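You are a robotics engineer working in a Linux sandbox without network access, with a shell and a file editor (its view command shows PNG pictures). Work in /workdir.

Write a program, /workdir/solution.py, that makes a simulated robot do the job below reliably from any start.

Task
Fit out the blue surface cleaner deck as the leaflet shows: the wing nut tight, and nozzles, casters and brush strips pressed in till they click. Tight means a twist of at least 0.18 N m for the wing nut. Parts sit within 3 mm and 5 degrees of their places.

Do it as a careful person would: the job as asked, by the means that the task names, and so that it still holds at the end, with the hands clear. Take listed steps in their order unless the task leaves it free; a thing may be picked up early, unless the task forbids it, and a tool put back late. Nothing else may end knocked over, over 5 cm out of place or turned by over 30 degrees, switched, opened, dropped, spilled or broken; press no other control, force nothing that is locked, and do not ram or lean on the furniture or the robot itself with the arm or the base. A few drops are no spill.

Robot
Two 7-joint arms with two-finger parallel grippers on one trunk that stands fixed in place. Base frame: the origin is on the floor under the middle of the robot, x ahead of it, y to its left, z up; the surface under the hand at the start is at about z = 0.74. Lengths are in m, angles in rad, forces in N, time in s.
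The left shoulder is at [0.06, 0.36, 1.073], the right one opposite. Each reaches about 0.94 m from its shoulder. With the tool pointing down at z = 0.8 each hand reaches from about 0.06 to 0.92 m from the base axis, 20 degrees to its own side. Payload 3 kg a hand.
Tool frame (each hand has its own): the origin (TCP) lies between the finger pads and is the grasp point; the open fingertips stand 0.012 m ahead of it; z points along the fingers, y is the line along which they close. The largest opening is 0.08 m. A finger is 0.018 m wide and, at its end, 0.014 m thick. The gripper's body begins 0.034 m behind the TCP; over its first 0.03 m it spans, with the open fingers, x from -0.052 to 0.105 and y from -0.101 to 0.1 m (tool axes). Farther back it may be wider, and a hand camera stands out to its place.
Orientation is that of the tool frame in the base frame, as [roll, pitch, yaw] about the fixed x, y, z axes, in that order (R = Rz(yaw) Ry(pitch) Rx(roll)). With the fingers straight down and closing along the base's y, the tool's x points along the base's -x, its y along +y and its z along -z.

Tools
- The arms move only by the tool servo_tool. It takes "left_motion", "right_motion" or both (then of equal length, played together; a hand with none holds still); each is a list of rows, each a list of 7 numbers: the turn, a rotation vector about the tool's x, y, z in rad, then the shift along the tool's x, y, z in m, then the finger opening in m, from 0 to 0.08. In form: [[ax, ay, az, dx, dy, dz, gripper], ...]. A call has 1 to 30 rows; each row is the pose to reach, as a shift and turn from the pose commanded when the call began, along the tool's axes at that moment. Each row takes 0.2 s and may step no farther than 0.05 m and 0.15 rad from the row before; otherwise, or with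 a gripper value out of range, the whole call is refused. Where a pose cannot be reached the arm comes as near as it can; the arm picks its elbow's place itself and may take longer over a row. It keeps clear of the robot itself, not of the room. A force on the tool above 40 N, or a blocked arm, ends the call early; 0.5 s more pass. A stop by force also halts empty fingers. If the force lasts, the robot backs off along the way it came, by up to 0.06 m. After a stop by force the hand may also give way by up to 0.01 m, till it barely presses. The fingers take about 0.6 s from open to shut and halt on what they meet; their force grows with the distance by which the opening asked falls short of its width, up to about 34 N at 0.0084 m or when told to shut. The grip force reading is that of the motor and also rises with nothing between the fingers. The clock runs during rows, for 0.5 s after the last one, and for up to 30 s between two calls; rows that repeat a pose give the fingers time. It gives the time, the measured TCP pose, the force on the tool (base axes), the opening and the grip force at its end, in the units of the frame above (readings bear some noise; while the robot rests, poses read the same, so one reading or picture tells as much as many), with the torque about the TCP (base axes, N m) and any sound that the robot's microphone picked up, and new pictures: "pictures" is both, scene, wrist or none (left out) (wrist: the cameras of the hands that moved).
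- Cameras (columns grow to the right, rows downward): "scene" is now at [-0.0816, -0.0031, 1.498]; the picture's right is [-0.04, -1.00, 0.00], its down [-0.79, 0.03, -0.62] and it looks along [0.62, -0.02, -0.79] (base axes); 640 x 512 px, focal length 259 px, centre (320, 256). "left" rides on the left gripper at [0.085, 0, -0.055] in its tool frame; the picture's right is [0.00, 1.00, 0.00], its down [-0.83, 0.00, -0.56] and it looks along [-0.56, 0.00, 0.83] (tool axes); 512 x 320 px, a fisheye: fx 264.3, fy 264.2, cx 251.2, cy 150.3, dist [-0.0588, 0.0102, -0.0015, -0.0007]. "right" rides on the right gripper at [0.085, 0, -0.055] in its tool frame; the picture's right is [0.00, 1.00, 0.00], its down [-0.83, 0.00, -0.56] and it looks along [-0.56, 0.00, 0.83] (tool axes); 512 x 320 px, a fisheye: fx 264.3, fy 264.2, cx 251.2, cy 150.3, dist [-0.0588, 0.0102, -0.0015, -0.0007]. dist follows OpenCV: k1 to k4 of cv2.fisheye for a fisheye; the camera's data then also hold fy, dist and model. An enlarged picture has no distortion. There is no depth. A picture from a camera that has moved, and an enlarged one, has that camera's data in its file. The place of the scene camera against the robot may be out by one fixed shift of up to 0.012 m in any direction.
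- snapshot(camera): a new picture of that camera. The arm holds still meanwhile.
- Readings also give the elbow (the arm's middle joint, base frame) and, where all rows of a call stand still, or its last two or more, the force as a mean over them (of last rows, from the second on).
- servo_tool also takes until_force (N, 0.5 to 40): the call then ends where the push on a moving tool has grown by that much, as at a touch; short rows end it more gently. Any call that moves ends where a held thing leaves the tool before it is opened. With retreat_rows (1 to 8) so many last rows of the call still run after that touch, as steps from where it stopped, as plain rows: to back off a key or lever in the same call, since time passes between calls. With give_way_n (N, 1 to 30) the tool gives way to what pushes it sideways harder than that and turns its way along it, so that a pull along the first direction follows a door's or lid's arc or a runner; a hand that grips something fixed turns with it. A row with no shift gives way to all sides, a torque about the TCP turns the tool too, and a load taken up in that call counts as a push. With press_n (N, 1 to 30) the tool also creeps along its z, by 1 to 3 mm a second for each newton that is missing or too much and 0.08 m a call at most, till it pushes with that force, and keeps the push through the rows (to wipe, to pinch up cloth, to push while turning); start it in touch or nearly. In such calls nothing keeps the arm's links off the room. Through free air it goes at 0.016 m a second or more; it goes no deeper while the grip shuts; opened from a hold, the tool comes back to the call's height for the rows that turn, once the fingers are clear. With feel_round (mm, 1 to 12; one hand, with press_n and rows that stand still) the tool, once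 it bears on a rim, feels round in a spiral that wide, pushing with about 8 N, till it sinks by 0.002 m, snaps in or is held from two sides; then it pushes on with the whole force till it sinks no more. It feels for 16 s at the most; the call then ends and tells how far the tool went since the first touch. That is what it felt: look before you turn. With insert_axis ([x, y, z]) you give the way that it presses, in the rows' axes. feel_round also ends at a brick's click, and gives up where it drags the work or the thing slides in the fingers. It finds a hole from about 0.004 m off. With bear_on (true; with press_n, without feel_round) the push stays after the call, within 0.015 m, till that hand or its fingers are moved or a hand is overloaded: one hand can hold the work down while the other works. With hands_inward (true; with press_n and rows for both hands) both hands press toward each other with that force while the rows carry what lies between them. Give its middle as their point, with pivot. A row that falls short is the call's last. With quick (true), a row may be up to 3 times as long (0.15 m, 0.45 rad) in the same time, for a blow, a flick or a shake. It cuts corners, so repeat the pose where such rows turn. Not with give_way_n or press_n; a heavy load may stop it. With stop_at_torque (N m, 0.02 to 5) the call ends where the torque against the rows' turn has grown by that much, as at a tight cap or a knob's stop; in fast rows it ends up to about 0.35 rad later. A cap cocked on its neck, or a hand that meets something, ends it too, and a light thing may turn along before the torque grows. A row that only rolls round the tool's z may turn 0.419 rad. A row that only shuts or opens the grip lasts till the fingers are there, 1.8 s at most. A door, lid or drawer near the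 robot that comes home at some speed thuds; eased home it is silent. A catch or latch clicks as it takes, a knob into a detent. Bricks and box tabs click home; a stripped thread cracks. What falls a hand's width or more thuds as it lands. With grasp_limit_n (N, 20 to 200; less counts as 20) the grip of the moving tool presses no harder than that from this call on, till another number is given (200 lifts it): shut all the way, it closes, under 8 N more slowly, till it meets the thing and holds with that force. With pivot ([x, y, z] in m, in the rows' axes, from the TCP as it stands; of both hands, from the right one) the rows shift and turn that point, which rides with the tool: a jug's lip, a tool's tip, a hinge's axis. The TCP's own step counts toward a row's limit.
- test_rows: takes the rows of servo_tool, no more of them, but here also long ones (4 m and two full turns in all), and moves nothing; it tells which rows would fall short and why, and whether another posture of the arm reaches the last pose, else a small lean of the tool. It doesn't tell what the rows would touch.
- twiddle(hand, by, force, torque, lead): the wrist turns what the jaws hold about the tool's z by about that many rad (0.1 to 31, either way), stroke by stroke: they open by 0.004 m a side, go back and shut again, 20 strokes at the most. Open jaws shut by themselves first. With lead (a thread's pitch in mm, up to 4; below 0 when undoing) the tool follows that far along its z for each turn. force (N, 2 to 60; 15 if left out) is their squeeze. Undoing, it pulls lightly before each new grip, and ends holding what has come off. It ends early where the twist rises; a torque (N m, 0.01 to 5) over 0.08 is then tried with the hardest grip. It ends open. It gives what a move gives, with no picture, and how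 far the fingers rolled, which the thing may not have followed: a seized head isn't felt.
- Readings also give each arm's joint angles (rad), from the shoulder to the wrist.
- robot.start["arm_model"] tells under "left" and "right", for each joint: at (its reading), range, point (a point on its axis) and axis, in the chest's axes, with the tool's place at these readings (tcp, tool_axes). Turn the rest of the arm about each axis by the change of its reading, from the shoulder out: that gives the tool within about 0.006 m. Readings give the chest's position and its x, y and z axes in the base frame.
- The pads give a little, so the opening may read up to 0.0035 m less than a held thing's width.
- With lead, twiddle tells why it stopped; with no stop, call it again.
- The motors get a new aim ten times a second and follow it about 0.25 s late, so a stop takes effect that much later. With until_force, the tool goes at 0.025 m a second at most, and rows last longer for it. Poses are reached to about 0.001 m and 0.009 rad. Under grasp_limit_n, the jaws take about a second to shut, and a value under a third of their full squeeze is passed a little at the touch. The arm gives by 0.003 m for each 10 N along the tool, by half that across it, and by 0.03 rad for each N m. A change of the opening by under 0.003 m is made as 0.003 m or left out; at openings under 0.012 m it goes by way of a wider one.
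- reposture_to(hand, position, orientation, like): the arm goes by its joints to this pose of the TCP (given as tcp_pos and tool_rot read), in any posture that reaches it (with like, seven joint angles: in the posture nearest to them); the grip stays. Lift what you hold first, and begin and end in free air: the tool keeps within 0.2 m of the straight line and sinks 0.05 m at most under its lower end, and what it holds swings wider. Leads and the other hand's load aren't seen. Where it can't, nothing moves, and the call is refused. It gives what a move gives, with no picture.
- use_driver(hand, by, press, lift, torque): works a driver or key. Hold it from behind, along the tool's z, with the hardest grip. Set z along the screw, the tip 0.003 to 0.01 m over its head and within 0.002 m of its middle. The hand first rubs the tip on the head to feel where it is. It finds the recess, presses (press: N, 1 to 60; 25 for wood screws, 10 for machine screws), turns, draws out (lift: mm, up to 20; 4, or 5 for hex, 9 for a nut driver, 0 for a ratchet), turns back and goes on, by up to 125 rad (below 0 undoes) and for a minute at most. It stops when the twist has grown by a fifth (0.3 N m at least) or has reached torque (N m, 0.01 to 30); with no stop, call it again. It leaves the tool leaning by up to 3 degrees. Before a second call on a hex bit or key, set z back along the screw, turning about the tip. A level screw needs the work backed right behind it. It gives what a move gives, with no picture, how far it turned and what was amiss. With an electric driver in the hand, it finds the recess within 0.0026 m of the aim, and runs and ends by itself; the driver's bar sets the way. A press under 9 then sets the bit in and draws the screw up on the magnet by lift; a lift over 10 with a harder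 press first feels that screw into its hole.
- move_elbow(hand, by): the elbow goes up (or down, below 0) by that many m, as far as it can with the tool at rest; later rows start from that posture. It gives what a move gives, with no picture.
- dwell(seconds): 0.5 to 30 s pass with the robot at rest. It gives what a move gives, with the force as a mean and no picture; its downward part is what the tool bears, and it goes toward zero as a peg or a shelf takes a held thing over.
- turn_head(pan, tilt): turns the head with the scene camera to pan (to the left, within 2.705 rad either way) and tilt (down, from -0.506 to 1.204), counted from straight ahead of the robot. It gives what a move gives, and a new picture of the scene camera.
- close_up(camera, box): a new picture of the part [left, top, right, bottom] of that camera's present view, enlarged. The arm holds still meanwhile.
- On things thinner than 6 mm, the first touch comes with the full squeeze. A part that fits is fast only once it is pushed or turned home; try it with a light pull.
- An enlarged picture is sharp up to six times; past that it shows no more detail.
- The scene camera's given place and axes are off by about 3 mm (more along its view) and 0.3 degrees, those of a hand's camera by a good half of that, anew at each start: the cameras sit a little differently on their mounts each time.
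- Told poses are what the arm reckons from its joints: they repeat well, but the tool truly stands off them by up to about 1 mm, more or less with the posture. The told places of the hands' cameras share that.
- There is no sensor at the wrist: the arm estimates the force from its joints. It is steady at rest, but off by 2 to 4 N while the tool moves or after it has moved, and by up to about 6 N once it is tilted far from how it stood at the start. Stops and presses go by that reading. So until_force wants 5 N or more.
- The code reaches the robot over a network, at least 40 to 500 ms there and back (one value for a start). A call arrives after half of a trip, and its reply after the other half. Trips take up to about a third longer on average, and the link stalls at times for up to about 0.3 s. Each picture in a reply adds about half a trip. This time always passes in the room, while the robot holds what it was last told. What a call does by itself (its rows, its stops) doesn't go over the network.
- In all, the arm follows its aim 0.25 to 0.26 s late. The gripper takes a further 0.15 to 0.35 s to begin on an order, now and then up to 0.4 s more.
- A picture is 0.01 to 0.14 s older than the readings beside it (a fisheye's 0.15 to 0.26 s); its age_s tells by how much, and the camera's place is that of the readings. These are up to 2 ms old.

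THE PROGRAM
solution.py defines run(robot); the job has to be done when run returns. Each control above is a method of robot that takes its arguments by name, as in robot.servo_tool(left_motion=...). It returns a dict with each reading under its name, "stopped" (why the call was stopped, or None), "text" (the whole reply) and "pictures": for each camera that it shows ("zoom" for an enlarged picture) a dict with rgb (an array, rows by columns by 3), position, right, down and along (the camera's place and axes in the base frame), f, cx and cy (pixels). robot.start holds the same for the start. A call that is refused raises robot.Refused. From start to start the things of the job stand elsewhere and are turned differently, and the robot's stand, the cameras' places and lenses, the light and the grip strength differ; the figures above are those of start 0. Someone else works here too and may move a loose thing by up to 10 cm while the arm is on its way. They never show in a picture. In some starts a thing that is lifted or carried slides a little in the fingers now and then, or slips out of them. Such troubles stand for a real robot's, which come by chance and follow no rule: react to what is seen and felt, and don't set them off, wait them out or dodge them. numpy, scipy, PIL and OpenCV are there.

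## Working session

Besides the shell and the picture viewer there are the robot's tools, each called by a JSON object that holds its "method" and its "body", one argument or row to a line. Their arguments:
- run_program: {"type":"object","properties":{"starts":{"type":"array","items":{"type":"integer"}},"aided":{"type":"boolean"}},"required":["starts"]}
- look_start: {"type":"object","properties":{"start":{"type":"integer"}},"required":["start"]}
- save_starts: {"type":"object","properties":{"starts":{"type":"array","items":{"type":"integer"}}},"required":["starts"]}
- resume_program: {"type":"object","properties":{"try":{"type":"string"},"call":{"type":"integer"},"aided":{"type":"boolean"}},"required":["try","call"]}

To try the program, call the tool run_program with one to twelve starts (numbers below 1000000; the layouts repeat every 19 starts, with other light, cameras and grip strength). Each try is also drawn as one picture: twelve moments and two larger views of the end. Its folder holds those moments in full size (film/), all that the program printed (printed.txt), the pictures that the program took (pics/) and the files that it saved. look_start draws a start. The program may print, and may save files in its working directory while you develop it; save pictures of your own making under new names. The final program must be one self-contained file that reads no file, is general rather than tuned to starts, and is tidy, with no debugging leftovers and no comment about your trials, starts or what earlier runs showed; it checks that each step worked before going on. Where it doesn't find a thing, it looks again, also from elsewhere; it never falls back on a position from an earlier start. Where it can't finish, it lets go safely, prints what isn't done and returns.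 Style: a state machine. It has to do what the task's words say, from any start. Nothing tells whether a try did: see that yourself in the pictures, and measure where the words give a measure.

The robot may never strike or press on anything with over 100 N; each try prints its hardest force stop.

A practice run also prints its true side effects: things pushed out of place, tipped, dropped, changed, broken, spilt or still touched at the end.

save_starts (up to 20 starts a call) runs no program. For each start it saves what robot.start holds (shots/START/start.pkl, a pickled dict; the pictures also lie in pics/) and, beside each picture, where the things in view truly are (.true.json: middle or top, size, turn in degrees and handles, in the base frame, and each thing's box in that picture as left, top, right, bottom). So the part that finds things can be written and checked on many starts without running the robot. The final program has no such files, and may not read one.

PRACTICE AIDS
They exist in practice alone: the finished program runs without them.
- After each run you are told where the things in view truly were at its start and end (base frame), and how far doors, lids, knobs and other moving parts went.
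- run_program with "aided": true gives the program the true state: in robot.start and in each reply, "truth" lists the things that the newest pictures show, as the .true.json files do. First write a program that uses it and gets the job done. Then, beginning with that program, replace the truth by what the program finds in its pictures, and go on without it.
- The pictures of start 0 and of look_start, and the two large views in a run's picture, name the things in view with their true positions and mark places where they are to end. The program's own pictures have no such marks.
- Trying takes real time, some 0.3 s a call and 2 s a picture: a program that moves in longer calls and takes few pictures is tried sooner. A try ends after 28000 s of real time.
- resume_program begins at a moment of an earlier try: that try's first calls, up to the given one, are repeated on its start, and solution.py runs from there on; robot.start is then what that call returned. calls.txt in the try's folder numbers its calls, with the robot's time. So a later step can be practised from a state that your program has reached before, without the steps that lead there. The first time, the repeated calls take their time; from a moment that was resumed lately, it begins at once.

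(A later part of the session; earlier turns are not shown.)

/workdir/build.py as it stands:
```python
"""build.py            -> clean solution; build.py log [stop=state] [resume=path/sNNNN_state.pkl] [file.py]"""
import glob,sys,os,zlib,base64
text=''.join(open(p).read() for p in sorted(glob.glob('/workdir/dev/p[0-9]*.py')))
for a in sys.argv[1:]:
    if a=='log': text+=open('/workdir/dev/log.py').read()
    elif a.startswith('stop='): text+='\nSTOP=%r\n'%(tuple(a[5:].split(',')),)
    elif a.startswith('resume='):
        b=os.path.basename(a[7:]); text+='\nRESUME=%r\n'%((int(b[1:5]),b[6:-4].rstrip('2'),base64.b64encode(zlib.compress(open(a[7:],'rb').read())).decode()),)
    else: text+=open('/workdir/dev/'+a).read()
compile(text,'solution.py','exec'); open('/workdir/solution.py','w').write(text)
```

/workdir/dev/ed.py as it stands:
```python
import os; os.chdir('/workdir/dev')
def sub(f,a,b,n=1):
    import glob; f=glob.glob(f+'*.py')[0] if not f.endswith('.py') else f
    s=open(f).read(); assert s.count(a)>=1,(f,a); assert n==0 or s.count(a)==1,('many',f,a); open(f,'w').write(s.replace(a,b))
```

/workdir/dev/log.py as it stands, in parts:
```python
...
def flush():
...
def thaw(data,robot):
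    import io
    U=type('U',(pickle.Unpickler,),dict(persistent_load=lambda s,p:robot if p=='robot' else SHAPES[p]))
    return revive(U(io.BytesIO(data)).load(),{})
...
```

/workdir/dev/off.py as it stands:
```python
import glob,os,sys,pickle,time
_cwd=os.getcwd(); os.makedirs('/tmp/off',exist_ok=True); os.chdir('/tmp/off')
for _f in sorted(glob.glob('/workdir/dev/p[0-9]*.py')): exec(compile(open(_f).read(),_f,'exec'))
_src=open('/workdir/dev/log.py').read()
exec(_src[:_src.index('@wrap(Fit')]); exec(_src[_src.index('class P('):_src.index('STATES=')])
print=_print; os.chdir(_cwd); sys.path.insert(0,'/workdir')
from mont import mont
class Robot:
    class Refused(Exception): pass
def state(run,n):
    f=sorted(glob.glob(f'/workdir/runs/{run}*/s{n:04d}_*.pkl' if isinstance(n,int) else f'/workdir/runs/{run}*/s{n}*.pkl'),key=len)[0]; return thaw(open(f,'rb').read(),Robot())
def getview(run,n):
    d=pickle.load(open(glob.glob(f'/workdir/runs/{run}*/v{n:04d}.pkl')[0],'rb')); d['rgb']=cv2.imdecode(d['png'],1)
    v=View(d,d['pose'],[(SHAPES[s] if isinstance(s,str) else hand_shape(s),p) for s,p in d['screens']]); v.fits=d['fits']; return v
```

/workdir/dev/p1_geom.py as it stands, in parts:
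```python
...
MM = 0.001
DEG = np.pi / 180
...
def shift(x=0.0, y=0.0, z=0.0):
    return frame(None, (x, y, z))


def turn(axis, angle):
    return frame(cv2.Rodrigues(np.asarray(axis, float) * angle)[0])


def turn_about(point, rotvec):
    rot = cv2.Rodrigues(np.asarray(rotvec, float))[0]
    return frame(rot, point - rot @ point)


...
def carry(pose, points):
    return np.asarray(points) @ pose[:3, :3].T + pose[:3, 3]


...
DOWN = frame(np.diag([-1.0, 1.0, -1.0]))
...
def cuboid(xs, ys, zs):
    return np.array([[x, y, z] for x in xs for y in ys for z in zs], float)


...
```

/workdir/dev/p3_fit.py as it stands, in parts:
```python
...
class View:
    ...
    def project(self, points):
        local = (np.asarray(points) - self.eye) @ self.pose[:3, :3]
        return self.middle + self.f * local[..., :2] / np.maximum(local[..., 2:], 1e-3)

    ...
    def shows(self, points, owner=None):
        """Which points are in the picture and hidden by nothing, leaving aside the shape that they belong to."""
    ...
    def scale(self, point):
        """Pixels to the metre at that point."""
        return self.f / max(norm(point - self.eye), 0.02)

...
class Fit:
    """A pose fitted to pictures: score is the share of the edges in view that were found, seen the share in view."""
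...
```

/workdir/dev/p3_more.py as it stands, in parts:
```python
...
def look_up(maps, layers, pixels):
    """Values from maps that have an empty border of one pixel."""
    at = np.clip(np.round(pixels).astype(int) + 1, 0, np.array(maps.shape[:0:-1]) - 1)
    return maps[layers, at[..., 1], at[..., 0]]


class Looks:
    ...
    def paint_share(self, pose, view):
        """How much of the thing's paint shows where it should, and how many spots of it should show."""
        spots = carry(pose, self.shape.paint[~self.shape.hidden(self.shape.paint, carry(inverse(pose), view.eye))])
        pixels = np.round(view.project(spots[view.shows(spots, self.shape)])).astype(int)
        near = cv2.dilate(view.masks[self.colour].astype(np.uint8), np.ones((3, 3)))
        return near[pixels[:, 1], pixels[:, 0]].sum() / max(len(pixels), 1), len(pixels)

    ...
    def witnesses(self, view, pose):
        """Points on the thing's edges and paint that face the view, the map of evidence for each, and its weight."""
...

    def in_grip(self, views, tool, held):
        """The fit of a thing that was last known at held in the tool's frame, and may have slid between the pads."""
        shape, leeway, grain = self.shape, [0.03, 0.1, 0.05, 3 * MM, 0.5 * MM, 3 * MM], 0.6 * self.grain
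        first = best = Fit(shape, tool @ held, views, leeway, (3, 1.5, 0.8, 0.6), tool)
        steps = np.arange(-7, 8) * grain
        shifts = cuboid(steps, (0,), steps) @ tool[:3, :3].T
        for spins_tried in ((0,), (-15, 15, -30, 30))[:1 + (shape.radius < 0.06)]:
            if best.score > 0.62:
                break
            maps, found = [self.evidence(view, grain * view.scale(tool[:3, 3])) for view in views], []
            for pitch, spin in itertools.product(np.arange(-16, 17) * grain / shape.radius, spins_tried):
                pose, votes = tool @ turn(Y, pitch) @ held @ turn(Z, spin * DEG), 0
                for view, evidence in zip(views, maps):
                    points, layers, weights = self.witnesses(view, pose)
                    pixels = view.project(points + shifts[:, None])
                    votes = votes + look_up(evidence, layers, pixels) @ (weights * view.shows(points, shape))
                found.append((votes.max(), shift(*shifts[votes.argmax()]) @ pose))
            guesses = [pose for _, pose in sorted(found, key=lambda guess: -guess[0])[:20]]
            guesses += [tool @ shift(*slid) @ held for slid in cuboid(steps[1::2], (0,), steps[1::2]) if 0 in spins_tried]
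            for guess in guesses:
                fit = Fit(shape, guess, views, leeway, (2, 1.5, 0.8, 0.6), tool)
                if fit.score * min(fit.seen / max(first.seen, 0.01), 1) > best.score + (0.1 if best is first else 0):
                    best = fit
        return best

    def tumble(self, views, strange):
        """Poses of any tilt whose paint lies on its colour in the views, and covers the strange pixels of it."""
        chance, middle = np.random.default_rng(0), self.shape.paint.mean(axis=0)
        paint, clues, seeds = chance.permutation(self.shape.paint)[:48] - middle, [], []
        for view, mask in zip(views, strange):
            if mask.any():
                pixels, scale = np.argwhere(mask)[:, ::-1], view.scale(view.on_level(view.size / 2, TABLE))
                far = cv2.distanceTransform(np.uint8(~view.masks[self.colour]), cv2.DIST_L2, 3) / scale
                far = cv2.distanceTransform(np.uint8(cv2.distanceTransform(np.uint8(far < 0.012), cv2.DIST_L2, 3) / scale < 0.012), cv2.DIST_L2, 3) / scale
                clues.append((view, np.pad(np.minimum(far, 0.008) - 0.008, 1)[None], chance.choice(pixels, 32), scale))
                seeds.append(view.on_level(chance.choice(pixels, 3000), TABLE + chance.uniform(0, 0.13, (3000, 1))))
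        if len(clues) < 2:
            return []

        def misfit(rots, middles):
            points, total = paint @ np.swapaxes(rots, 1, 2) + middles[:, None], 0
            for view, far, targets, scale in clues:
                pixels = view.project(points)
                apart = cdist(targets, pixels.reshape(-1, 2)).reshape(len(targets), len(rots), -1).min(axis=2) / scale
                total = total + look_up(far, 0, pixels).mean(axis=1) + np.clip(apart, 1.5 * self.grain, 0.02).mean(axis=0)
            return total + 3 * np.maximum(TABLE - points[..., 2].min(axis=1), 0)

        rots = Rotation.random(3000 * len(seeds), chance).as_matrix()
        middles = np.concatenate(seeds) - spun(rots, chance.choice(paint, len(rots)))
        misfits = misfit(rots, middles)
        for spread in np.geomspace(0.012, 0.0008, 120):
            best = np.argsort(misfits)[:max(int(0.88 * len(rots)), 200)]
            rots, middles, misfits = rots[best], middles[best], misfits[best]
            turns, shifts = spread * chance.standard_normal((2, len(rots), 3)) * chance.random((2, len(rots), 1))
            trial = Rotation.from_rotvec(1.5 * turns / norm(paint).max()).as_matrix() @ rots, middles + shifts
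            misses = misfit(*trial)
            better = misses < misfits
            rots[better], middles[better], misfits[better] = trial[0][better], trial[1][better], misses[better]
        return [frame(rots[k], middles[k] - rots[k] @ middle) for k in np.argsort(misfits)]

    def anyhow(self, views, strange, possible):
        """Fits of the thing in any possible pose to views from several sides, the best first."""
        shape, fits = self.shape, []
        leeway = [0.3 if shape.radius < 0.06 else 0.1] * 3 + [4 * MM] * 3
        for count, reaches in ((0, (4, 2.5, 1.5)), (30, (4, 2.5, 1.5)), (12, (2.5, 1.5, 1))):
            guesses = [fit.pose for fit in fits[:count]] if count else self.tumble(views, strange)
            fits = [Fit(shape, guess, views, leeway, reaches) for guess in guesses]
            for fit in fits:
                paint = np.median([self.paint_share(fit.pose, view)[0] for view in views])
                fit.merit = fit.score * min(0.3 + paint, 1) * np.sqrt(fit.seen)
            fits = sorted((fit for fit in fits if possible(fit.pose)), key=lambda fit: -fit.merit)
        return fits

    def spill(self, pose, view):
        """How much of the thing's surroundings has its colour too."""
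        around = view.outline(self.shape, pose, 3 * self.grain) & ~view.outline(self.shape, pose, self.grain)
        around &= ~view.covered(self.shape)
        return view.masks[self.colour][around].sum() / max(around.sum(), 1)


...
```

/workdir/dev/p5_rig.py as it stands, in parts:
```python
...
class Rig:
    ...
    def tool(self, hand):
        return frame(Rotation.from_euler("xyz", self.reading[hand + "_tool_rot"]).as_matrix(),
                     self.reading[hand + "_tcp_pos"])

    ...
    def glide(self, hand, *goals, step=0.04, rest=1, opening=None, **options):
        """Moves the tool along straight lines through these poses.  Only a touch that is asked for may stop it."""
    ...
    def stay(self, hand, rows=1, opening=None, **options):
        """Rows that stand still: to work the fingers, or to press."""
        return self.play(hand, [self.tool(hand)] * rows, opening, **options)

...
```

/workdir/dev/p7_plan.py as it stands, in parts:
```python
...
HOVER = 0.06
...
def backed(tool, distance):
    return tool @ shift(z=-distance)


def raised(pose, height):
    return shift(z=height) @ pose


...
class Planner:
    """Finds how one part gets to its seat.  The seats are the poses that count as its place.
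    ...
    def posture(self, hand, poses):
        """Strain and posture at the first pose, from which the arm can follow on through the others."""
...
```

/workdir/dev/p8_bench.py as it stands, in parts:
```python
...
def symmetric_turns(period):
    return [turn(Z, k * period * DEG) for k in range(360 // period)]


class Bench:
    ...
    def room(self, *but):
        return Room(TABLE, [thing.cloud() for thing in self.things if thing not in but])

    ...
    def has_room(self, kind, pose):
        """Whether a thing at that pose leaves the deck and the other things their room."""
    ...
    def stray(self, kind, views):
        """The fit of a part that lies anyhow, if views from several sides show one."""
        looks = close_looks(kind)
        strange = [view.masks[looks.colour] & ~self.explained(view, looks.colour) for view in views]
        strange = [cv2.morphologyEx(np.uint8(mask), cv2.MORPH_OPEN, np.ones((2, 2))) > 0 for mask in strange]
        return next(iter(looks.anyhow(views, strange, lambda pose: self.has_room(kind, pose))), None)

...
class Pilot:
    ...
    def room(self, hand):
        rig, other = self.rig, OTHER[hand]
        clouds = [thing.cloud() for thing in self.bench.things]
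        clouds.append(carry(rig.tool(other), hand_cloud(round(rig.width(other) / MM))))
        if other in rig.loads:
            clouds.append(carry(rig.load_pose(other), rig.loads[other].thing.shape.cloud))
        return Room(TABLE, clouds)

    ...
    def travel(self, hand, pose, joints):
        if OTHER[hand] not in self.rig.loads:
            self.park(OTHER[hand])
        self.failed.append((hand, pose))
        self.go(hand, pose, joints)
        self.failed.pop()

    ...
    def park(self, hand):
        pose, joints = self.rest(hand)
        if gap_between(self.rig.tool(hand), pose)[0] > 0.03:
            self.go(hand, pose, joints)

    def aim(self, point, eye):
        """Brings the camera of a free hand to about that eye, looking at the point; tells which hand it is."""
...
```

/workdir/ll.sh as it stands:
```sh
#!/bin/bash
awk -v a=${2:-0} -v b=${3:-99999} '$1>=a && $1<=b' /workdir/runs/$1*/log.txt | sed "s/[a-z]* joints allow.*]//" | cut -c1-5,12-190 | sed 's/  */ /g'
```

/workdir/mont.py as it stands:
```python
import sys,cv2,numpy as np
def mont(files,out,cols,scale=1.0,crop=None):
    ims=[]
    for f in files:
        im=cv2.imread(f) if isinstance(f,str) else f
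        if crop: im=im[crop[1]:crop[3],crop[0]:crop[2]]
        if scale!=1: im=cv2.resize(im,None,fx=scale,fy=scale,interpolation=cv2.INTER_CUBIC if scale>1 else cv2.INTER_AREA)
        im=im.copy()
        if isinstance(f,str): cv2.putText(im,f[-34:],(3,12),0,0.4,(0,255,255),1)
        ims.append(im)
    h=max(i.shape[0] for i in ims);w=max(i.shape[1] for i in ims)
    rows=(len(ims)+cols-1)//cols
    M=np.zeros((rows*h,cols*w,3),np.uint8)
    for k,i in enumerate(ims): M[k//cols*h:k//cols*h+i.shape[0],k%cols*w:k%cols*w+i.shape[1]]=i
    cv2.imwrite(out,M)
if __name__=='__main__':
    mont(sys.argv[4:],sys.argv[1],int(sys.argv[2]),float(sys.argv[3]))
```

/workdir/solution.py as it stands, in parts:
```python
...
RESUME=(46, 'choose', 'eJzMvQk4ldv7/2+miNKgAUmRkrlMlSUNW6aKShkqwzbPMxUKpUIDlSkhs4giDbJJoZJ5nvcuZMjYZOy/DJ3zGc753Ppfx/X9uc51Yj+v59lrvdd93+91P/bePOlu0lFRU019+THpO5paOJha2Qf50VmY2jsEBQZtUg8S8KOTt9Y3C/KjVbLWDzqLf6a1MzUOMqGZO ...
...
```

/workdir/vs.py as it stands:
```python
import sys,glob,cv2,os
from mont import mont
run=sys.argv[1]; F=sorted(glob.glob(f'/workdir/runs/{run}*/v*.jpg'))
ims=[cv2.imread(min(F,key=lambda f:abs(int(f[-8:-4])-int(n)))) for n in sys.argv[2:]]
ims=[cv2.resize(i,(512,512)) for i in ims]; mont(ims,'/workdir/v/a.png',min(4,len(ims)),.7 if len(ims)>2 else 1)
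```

View /workdir/v/a.png

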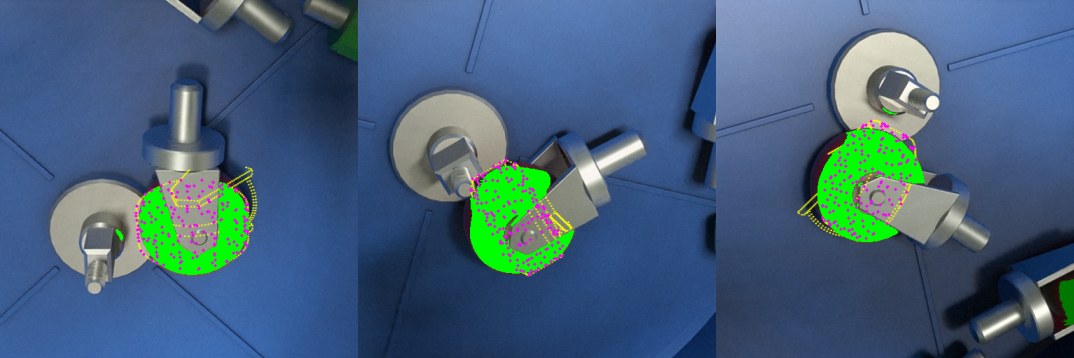

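```bash
cd /workdir/dev; python - <<'EOF'
from ed import *
sub('p3_more','''                far = cv2.distanceTransform(np.uint8(cv2.distanceTransform(np.uint8(far < 0.012), cv2.DIST_L2, 3) / scale < 0.012), cv2.DIST_L2, 3) / scale
''','')
sub('p3_more','''            maps, found = [self.evidence(view, grain * view.scale(tool[:3, 3])) for view in views], []
            for pitch, spin in itertools.product(np.arange(-16, 17) * grain / shape.radius, spins_tried):
                pose, votes = tool @ turn(Y, pitch) @ held @ turn(Z, spin * DEG), 0
                for view, evidence in zip(views, maps):
                    points, layers, weights = self.witnesses(view, pose)
                    pixels = view.project(points + shifts[:, None])
                    votes = votes + look_up(evidence, layers, pixels) @ (weights * view.shows(points, shape))
                found.append((votes.max(), shift(*shifts[votes.argmax()]) @ pose))
            guesses = [pose for _, pose in sorted(found, key=lambda guess: -guess[0])[:20]]
''','''            poses = [tool @ turn(Y, pitch) @ held @ turn(Z, spin * DEG)
                     for pitch, spin in itertools.product(np.arange(-16, 17) * grain / shape.radius, spins_tried)]
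            guesses = self.ranked(views, poses, shifts, grain)[:20]
''')
sub('p3_more','''    def in_grip(self''','''    def ranked(self, views, poses, shifts, grain, screened=True):
        """The poses, each with the best of these shifts, in the order of the evidence that the views give for them."""
        maps, found = [self.evidence(view, grain * view.scale(poses[0][:3, 3])) for view in views], []
        for pose in poses:
            votes = 0
            for view, evidence in zip(views, maps):
                points, layers, weights = self.witnesses(view, pose)
                weights = weights * view.shows(points, self.shape) if screened else weights
                votes = votes + look_up(evidence, layers, view.project(points + shifts[:, None])) @ weights
            found.append((votes.max(), shift(*shifts[votes.argmax()]) @ pose))
        return [pose for _, pose in sorted(found, key=lambda guess: -guess[0])]

    def in_grip(self''')
s=open('p3_more.py').read()
a=s.index('    def anyhow('); b=s.index('    def spill(')
s=s[:a]+'''    def anyhow(self, views, strange, possible):
        """The best fit of the thing in any possible pose to views from several sides."""
        shape, guesses, fits = self.shape, self.tumble(views, strange), []
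        if guesses and shape.radius < 0.06:
            middle, steps = carry(guesses[0], shape.paint.mean(axis=0)), self.grain * np.arange(-1.5, 2) * 1.3
            poses = [turn_about(middle, rotvec) @ guesses[0] for rotvec in Rotation.random(2500, 0).as_rotvec()]
            poses = self.ranked(views, poses, cuboid(steps, steps, steps), 1.5 * self.grain, False)
            guesses = guesses[:30] + list(itertools.islice(filter(possible, poses), 70))
        leeway = [0.3 if shape.radius < 0.06 else 0.1] * 3 + [4 * MM] * 3
        for count, reaches in ((100, (4, 2.5, 1.5)), (30, (4, 2.5, 1.5)), (12, (2.5, 1.5, 1))):
            fits = [Fit(shape, guess, views, leeway, reaches) for guess in guesses[:count]]
            for fit in fits:
                paint = np.median([self.paint_share(fit.pose, view)[0] for view in views])
                fit.merit = fit.score * min(0.4 + paint, 1) * np.sqrt(fit.seen)
            fits = sorted((fit for fit in fits if possible(fit.pose)), key=lambda fit: -fit.merit)
            guesses = [fit.pose for fit in fits]
        return fits[0] if fits else None

'''+s[b:]
open('p3_more.py','w').write(s)
sub('p3_more','max(int(0.88 * len(rots)), 200)','max(int(0.86 * len(rots)), 100)')
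sub('p8','next(iter(looks.anyhow(views, strange, lambda pose: self.has_room(kind, pose))), None)','looks.anyhow(views, strange, lambda pose: self.has_room(kind, pose))')
EOF
python t_hunt.py 039
```

```text
59 nozzle 14.3s ('0.54 0.57 0.89', array([0.54 , 0.054, 0.797]), array([ 0.77, -0.64,  0.  ]))
59 nozzle 15.8s ('0.70 0.78 0.85', array([0.541, 0.054, 0.797]), array([-0.92,  0.39,  0.02]))
87 nozzle 14.4s ('0.53 0.53 1.00', array([ 0.398, -0.01 ,  0.798]), array([-0.12,  0.99,  0.01]))
87 nozzle 16.3s ('0.73 0.73 1.00', array([ 0.398, -0.01 ,  0.797]), array([ 0.73, -0.69,  0.  ]))
114 caster 22.5s ('0.66 0.66 1.00', array([0.497, 0.07 , 0.805]), array([ 1.  ,  0.01, -0.05]))
114 caster 22.4s ('0.82 0.84 0.96', array([0.497, 0.07 , 0.804]), array([ 1.  ,  0.  , -0.02]))
144 caster 22.1s ('0.56 0.56 1.00', array([0.496, 0.002, 0.8  ]), array([-0.13,  0.99,  0.02]))
144 caster 23.1s ('0.59 0.61 1.00', array([0.496, 0.002, 0.8  ]), array([-0.12,  0.99,  0.04]))
175 caster 21.3s ('0.55 0.55 1.00', array([0.497, 0.002, 0.8  ]), array([-0.14,  0.99,  0.  ]))
175 caster 23.0s ('0.62 0.63 1.00', array([0.497, 0.002, 0.799]), array([-0.12,  0.99,  0.03]))
207 nut 16.2s ('0.60 0.63 0.90', array([0.448, 0.081, 0.795]), array([-0.27,  0.96,  0.  ]))
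207 nut 16.5s ('0.67 0.79 0.92', array([0.449, 0.081, 0.794]), array([ 0.3 , -0.95, -0.02]))
235 strip 6.2s ('0.11 0.19 0.71', array([ 0.376, -0.135,  0.814]), array([-0.54, -0.7 ,  0.47]))
259 strip 6.3s ('0.73 0.73 1.00', array([0.486, 0.023, 0.833]), array([-0.91, -0.12,  0.39]))
259 strip 6.4s ('0.42 0.57 1.00', array([0.491, 0.024, 0.831]), array([-0.91, -0.09,  0.39]))
288 bearing 13.2s ('0.81 0.81 1.00', array([ 0.46 , -0.08 ,  0.791]), array([-0.03, -0.03,  1.  ]))
288 bearing 14.5s ('0.76 0.76 1.00', array([ 0.461, -0.08 ,  0.79 ]), array([ 0.01,  0.  , -1.  ]))
```

```bash
cd /workdir; cat > dev/x_lift.py <<'EOF'
def exp(s):
    rig,b,p=s.rig,s.bench,s.pilot; h='left'; D=b.deck.pose
    pl=Planner(p,b.room(b.deck),'nut',[],0,False); opts=[]
    for half in symmetric_turns(180):
        T=D@half@shift(z=.0742)@DOWN; f=pl.posture(h,[backed(T,HOVER),T])
        if f: opts.append((f[0],T,f[1]))
    _,T,J=min(opts,key=lambda o:o[0]); p.travel(h,backed(T,HOVER),J)
    rig.glide(h,backed(T,.025),opening=.03,rest=3); rig.glide(h,T,until_force=10); rig.stay(h,opening=0); rig.stay(h,3); b.view(h,D[:3,3]+.06*Z,.2)
    T=rig.tool(h)
    for z in (.003,.01,.02,.04,.09):
        rig.glide(h,raised(T,z),step=.005,until_force=30,rest=3); rig.stay(h,3)
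        if z==.04: b.view(h,D[:3,3]+.1*Z,.2)
    rig.glide(h,shift(0,.18,.09)@T,step=.02); rig.stay(h,3); b.view(h,D[:3,3]+.1*Z,1)
    h2=p.aim(D[:3,3],D[:3,3]+[0,-.2,.35]); b.view(h2,D[:3,3],.25); p.park(h2)
    rig.glide(h,raised(T,.09),raised(T,.03),step=.02,rest=3); b.view(h,D[:3,3]+.1*Z,.2)
    rig.glide(h,raised(T,-.002),step=.003,until_force=8); rig.stay(h,3); rig.stay(h,opening=.03); rig.glide(h,backed(T,HOVER)); flush()
def run2(robot):
    N['calls'],name,data=RESUME; job=thaw(zlib.decompress(base64.b64decode(data)),robot); exp(job)
EOF
python build.py log resume=runs/032_start1/s0046_choose.pkl x_lift.py
```

```text
(no output)
```

{"method": "resume_program", "body": {
  "try": "032_start1",
  "call": 46
}}

```text
start 1: the program ran to its end; ended at 114 s after 19 calls; force stops 0; side effects: none; picture: runs/040_start1/film.png
truly, at the start (base frame, m): ball bearing middle [0.356, -0.334, 0.744], turned -69.0 degrees; spray bar middle [0.552, -0.438, 0.749], turned -160.0 degrees; wing nut middle [0.324, -0.455, 0.747], turned 77.0 degrees; cleaner nozzle middle [0.415, -0.423, 0.75], turned -177.0 degrees; cleaner nozzle middle [0.291, -0.288, 0.75], turned -30.0 degrees; stem caster middle [0.671, -0.199, 0.753], turned -35.0 degrees; stem caster middle [0.732, -0.295, 0.753], turned 112.0 degrees; stem caster middle [0.382, -0.189, 0.753], turned 91.0 degrees; stem caster middle [0.27, -0.182, 0.753], turned 23.0 degrees; brush strip middle [0.398, 0.415, 0.758], turned 1.0 degrees; brush strip middle [0.469, 0.21, 0.758], turned 176.0 degrees; brush strip middle [0.46, 0.288, 0.758], turned 0.0 degrees; brush strip middle [0.46, 0.338, 0.758], turned 0.0 degrees; leaflet middle [0.749, 0.08, 0.873], turned -99.0 degrees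; cleaner deck middle [0.465, -0.02, 0.79], turned -90.0 degrees; parts block middle [0.495, -0.275, 0.751], turned -90.0 degrees
truly, at the end (base frame, m): ball bearing middle [0.356, -0.334, 0.744], turned -69.0 degrees; spray bar middle [0.552, -0.438, 0.749], turned -160.0 degrees; wing nut middle [0.324, -0.455, 0.747], turned 77.0 degrees; cleaner nozzle middle [0.415, -0.423, 0.75], turned -177.0 degrees; cleaner nozzle middle [0.291, -0.288, 0.75], turned -30.0 degrees; stem caster middle [0.671, -0.199, 0.753], turned -35.0 degrees; stem caster middle [0.732, -0.295, 0.753], turned 112.0 degrees; stem caster middle [0.382, -0.189, 0.753], turned 91.0 degrees; stem caster middle [0.27, -0.182, 0.753], turned 23.0 degrees; brush strip middle [0.398, 0.415, 0.758], turned 1.0 degrees; brush strip middle [0.469, 0.21, 0.758], turned 176.0 degrees; brush strip middle [0.46, 0.288, 0.758], turned 0.0 degrees; brush strip middle [0.46, 0.338, 0.758], turned 0.0 degrees; cleaner deck middle [0.467, 0.045, 0.79], turned -90.0 degrees; leaflet middle [0.749, 0.08, 0.873], turned -99.0 degrees; parts block middle [0.495, -0.275, 0.751], turned -90.0 degrees
CRASH Setback('the left hand did not get where it was sent') [('run2', 2495), ('exp', 2490), ('glide', 999)] raise Setback(f"the {hand} hand did not get where it was sent")
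```

```bash
cd /workdir; ./ll.sh 040 50 70 | head -24; python vs.py 040 54 62
```

```text
 50 servo l {'until_force': 10} dt 2.2 [0.4638, -0.0202, 0.8133] F [0.2, 0.3, -1.1] Tz 0.11 w 0.0304 j7 -0.792 
 51 servo l dt 1.7 [0.4644, -0.0202, 0.8136] F [2.0, 0.1, -1.6] Tz 0.13 w 0.0084 j7 -0.791 
 52 servo l dt 1.5 [0.4644, -0.0202, 0.8136] F [2.1, 0.3, -1.6] Tz -0.03 w 0.0084 j7 -0.791 
 53 view 53 
 54 servo l {'until_force': 30} dt 2.2 [0.4643, -0.0202, 0.8136] F [4.4, -2.5, -8.4] Tz -0.08 w 0.0084 j7 -0.791 
 55 servo l dt 1.5 [0.4643, -0.0202, 0.8137] F [4.8, -2.6, -8.8] Tz 0.12 w 0.0084 j7 -0.791 
 56 servo l {'until_force': 30} dt 1.9 [0.4643, -0.0201, 0.8189] F [6.1, -4.0, -17.3] Tz -0.03 w 0.0084 j7 -0.791 
 57 servo l dt 1.5 [0.4643, -0.0201, 0.819] F [6.3, -2.3, -17.7] Tz -0.01 w 0.0084 j7 -0.789 
 58 servo l {'until_force': 30} dt 2.1 [0.4638, -0.0209, 0.8411] F [-0.1, -0.8, -16.3] Tz -0.06 w 0.0084 j7 -0.791 
 59 servo l dt 1.5 [0.4639, -0.021, 0.8411] F [-0.2, -0.8, -16.3] Tz -0.06 w 0.0084 j7 -0.791 
 60 servo l {'until_force': 30} dt 2.1 [0.4641, -0.0193, 0.8535] F [-0.4, -1.0, -15.2] Tz -0.17 w 0.0084 j7 -0.794 
 61 servo l dt 1.5 [0.4641, -0.0193, 0.8535] F [-0.3, -0.9, -15.3] Tz -0.17 w 0.0084 j7 -0.794 
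 62 view 62 
 63 servo l {'until_force': 30} dt 4.3 [0.4644, -0.0207, 0.9034] F [1.7, 0.7, -16.4] Tz -0.09 w 0.0084 j7 -0.798 
 64 servo l dt 1.6 [0.4644, -0.0207, 0.9034] F [1.8, 0.7, -16.3] Tz -0.09 w 0.0084 j7 -0.798 
 65 servo l dt 1.8 [0.4652, 0.08, 0.9043] F [-0.1, 0.0, -0.1] Tz -0.21 w 0.0 j7 -0.965 stopped in row 6 (left hand): the held thing left the tool; the commanded pose is now th
 65 Traceback (most recent call last):
```

View /workdir/runs/040_start1/film.png

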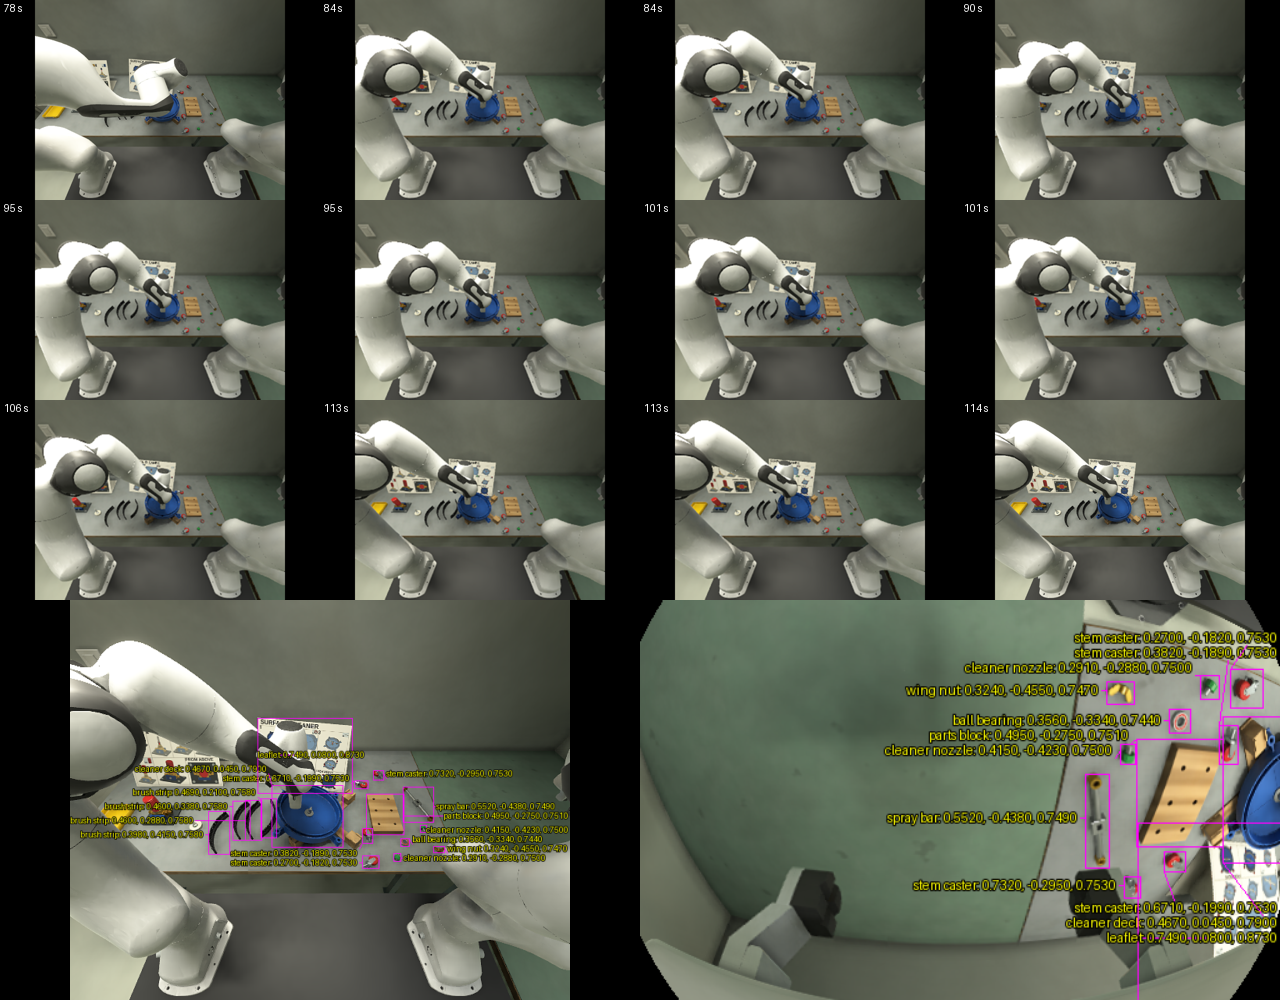

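View /workdir/v/a.png

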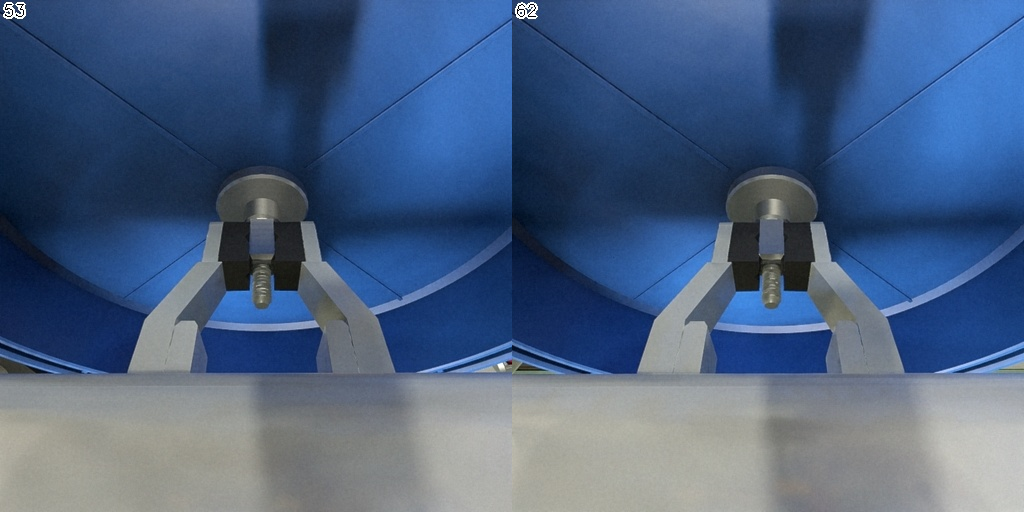

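```bash
cd /workdir; grep -n "" runs/040_start1/calls.txt | tail -4 | cut -c1-200; grep -h "left the tool" runs/040*/log.txt | cut -c1-300
```

```text
62:62 106.2 s close_up
63:63 110.1 s servo_tool
64:64 111.7 s servo_tool
65:65 113.5 s servo_tool
  65    25        servo l  dt 1.8 [0.4652, 0.08, 0.9043] F [-0.1, 0.0, -0.1] Tz -0.21 w 0.0 j7 -0.965 stopped in row 6 (left hand): the held thing left the tool; the commanded pose is now the measu
```

```bash
cd /workdir; python - <<'EOF'
s=open('dev/x_lift.py').read()
s=s.replace("for z in (.003,.01,.02,.04,.09):","for z in (.02,.06):").replace("rig.glide(h,shift(0,.18,.09)@T,step=.02)","rig.glide(h,shift(0,.18,.06)@T,step=.008)").replace("raised(T,.09),raised(T,.03),step=.02","raised(T,.06),raised(T,.03),step=.008")
open('dev/x_lift.py','w').write(s)
EOF
python build.py log resume=runs/032_start1/s0069_choose.pkl x_lift.py
```

```text
(no output)
```

{"method": "resume_program", "body": {
  "try": "032_start1",
  "call": 69
}}

```text
start 1: the program ran to its end; ended at 227 s after 37 calls; force stops 0; side effects: none; picture: runs/041_start1/film.png
truly, at the start (base frame, m): ball bearing middle [0.356, -0.334, 0.744], turned -69.0 degrees; spray bar middle [0.552, -0.438, 0.749], turned -160.0 degrees; wing nut middle [0.324, -0.455, 0.747], turned 77.0 degrees; cleaner nozzle middle [0.415, -0.423, 0.75], turned -177.0 degrees; cleaner nozzle middle [0.291, -0.288, 0.75], turned -30.0 degrees; stem caster middle [0.671, -0.199, 0.753], turned -35.0 degrees; stem caster middle [0.732, -0.295, 0.753], turned 112.0 degrees; stem caster middle [0.382, -0.189, 0.753], turned 91.0 degrees; stem caster middle [0.27, -0.182, 0.753], turned 23.0 degrees; brush strip middle [0.398, 0.415, 0.758],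 turned 1.0 degrees; brush strip middle [0.469, 0.21, 0.758], turned 176.0 degrees; brush strip middle [0.46, 0.288, 0.758], turned 0.0 degrees; brush strip middle [0.46, 0.338, 0.758], turned 0.0 degrees; leaflet middle [0.749, 0.08, 0.873], turned -99.0 degrees; cleaner deck middle [0.465, -0.02, 0.79], turned -90.0 degrees; parts block middle [0.495, -0.275, 0.751], turned -90.0 degrees
truly, at the end (base frame, m): ball bearing middle [0.467, -0.02, 0.801], turned 111.0 degrees; spray bar middle [0.552, -0.438, 0.749], turned -160.0 degrees; wing nut middle [0.324, -0.455, 0.747], turned 77.0 degrees; cleaner nozzle middle [0.415, -0.423, 0.75], turned -177.0 degrees; cleaner nozzle middle [0.291, -0.288, 0.75], turned -30.0 degrees; stem caster middle [0.671, -0.199, 0.753], turned -35.0 degrees; stem caster middle [0.732, -0.295, 0.753], turned 112.0 degrees; stem caster middle [0.382, -0.189, 0.753], turned 91.0 degrees; stem caster middle [0.27, -0.182, 0.753], turned 23.0 degrees; brush strip middle [0.398, 0.415, 0.758], turned 1.0 degrees; brush strip middle [0.469, 0.21, 0.758], turned 176.0 degrees; brush strip middle [0.46, 0.288, 0.758], turned 0.0 degrees; brush strip middle [0.46, 0.338, 0.758], turned 0.0 degrees; cleaner deck middle [0.467, -0.02, 0.794], turned -90.0 degrees; parts block middle [0.495, -0.275, 0.751], turned -90.0 degrees; leaflet middle [0.749, 0.08, 0.873], turned -99.0 degrees
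```

```bash
cd /workdir; ./ll.sh 041 72 110 | grep -v "repos\|view" | cut -c1-130; python vs.py 041 77 82 88 93 103 103 
```

```text
 73 servo r dt 2.0 [0.299, -0.6802, 1.0803] F [0.1, -0.5, 1.4] Tz 0.07 w 0.0416 j7 -0.916 
 76 servo l dt 2.4 [0.4659, -0.021, 0.8744] F [0.5, 1.2, -1.0] Tz -0.12 w 0.08 j7 -0.801 
 77 servo l dt 1.7 [0.4661, -0.0205, 0.8387] F [0.5, 0.0, -0.9] Tz -0.09 w 0.0304 j7 -0.803 
 78 servo l {'until_force': 10} dt 2.1 [0.466, -0.0207, 0.8147] F [0.0, 0.2, -0.8] Tz -0.02 w 0.0304 j7 -0.792 
 79 servo l dt 1.5 [0.4657, -0.0207, 0.8147] F [-1.4, -0.2, -0.8] Tz 0.1 w 0.0084 j7 -0.792 
 80 servo l dt 1.6 [0.4657, -0.0207, 0.8147] F [-1.8, 0.0, -0.8] Tz -0.07 w 0.0084 j7 -0.792 
 82 servo l {'until_force': 30} dt 3.1 [0.4657, -0.0201, 0.8343] F [0.8, -0.4, -16.8] Tz -0.11 w 0.0084 j7 -0.796 
 83 servo l dt 1.5 [0.4657, -0.0201, 0.8343] F [0.8, -0.4, -16.8] Tz -0.11 w 0.0084 j7 -0.796 
 84 servo l {'until_force': 30} dt 3.3 [0.4653, -0.0208, 0.8745] F [0.7, 0.3, -17.1] Tz -0.14 w 0.0084 j7 -0.787 
 85 servo l dt 1.5 [0.4653, -0.0208, 0.8745] F [0.6, 0.3, -17.1] Tz -0.14 w 0.0084 j7 -0.787 
 86 servo l dt 5.7 [0.4659, 0.1593, 0.8746] F [-1.2, -0.9, -16.7] Tz -0.19 w 0.0084 j7 -1.115 
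 87 servo l dt 1.6 [0.4659, 0.1595, 0.8742] F [-1.8, -0.8, -16.9] Tz -0.1 w 0.0084 j7 -1.117 
 89 servo l dt 2.6 [0.4657, 0.1597, 0.9802] F [0.6, -0.1, -15.9] Tz -0.06 w 0.0084 j7 -1.112 
 91 servo l dt 1.2 [0.3004, 0.6795, 1.0793] F [-0.1, 0.3, -15.8] Tz -0.12 w 0.0084 j7 -0.923 
 93 servo r dt 1.3 [0.4655, -0.1411, 1.0279] F [0.3, 0.1, 0.5] Tz 0.07 w 0.0416 j7 -1.063 
 94 servo r dt 1.7 [0.4657, -0.1409, 1.0279] F [0.7, 0.4, 0.3] Tz 0.12 w 0.0796 j7 -1.07 
 94 aim [0. 0. 0.] right
 97 servo r dt 1.3 [0.3002, -0.6806, 1.0793] F [0.7, -0.2, 1.1] Tz 0.14 w 0.0796 j7 -0.929 
 98 servo l dt 6.9 [0.3532, 0.4564, 1.0148] F [1.8, 0.8, -16.1] Tz -0.14 w 0.0084 j7 -0.963 
 99 servo l dt 6.9 [0.4065, 0.2327, 0.9489] F [0.0, 1.2, -15.7] Tz -0.15 w 0.0084 j7 -0.89 
 100 servo l dt 6.8 [0.4602, 0.0099, 0.8818] F [-0.7, -0.2, -16.1] Tz -0.06 w 0.0084 j7 -0.508 
 101 servo l dt 3.1 [0.4661, -0.0208, 0.8447] F [0.2, -0.4, -16.5] Tz 0.04 w 0.0084 j7 -0.457 
 103 servo l {'until_force': 8} dt 3.8 [0.466, -0.0209, 0.8191] F [-0.2, -1.4, -17.6] Tz -0.11 w 0.0084 j7 -0.429 stopped in row 1
 104 servo l dt 1.6 [0.4661, -0.0209, 0.8193] F [0.2, -0.8, -17.6] Tz -0.12 w 0.0084 j7 -0.429 
 105 servo l dt 1.4 [0.4663, -0.021, 0.8196] F [1.5, -0.2, -0.3] Tz -0.11 w 0.0302 j7 -0.431 
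 106 servo l dt 1.5 [0.4658, -0.0208, 0.874] F [-0.5, 0.1, -0.1] Tz -0.06 w 0.0302 j7 -0.501 
```

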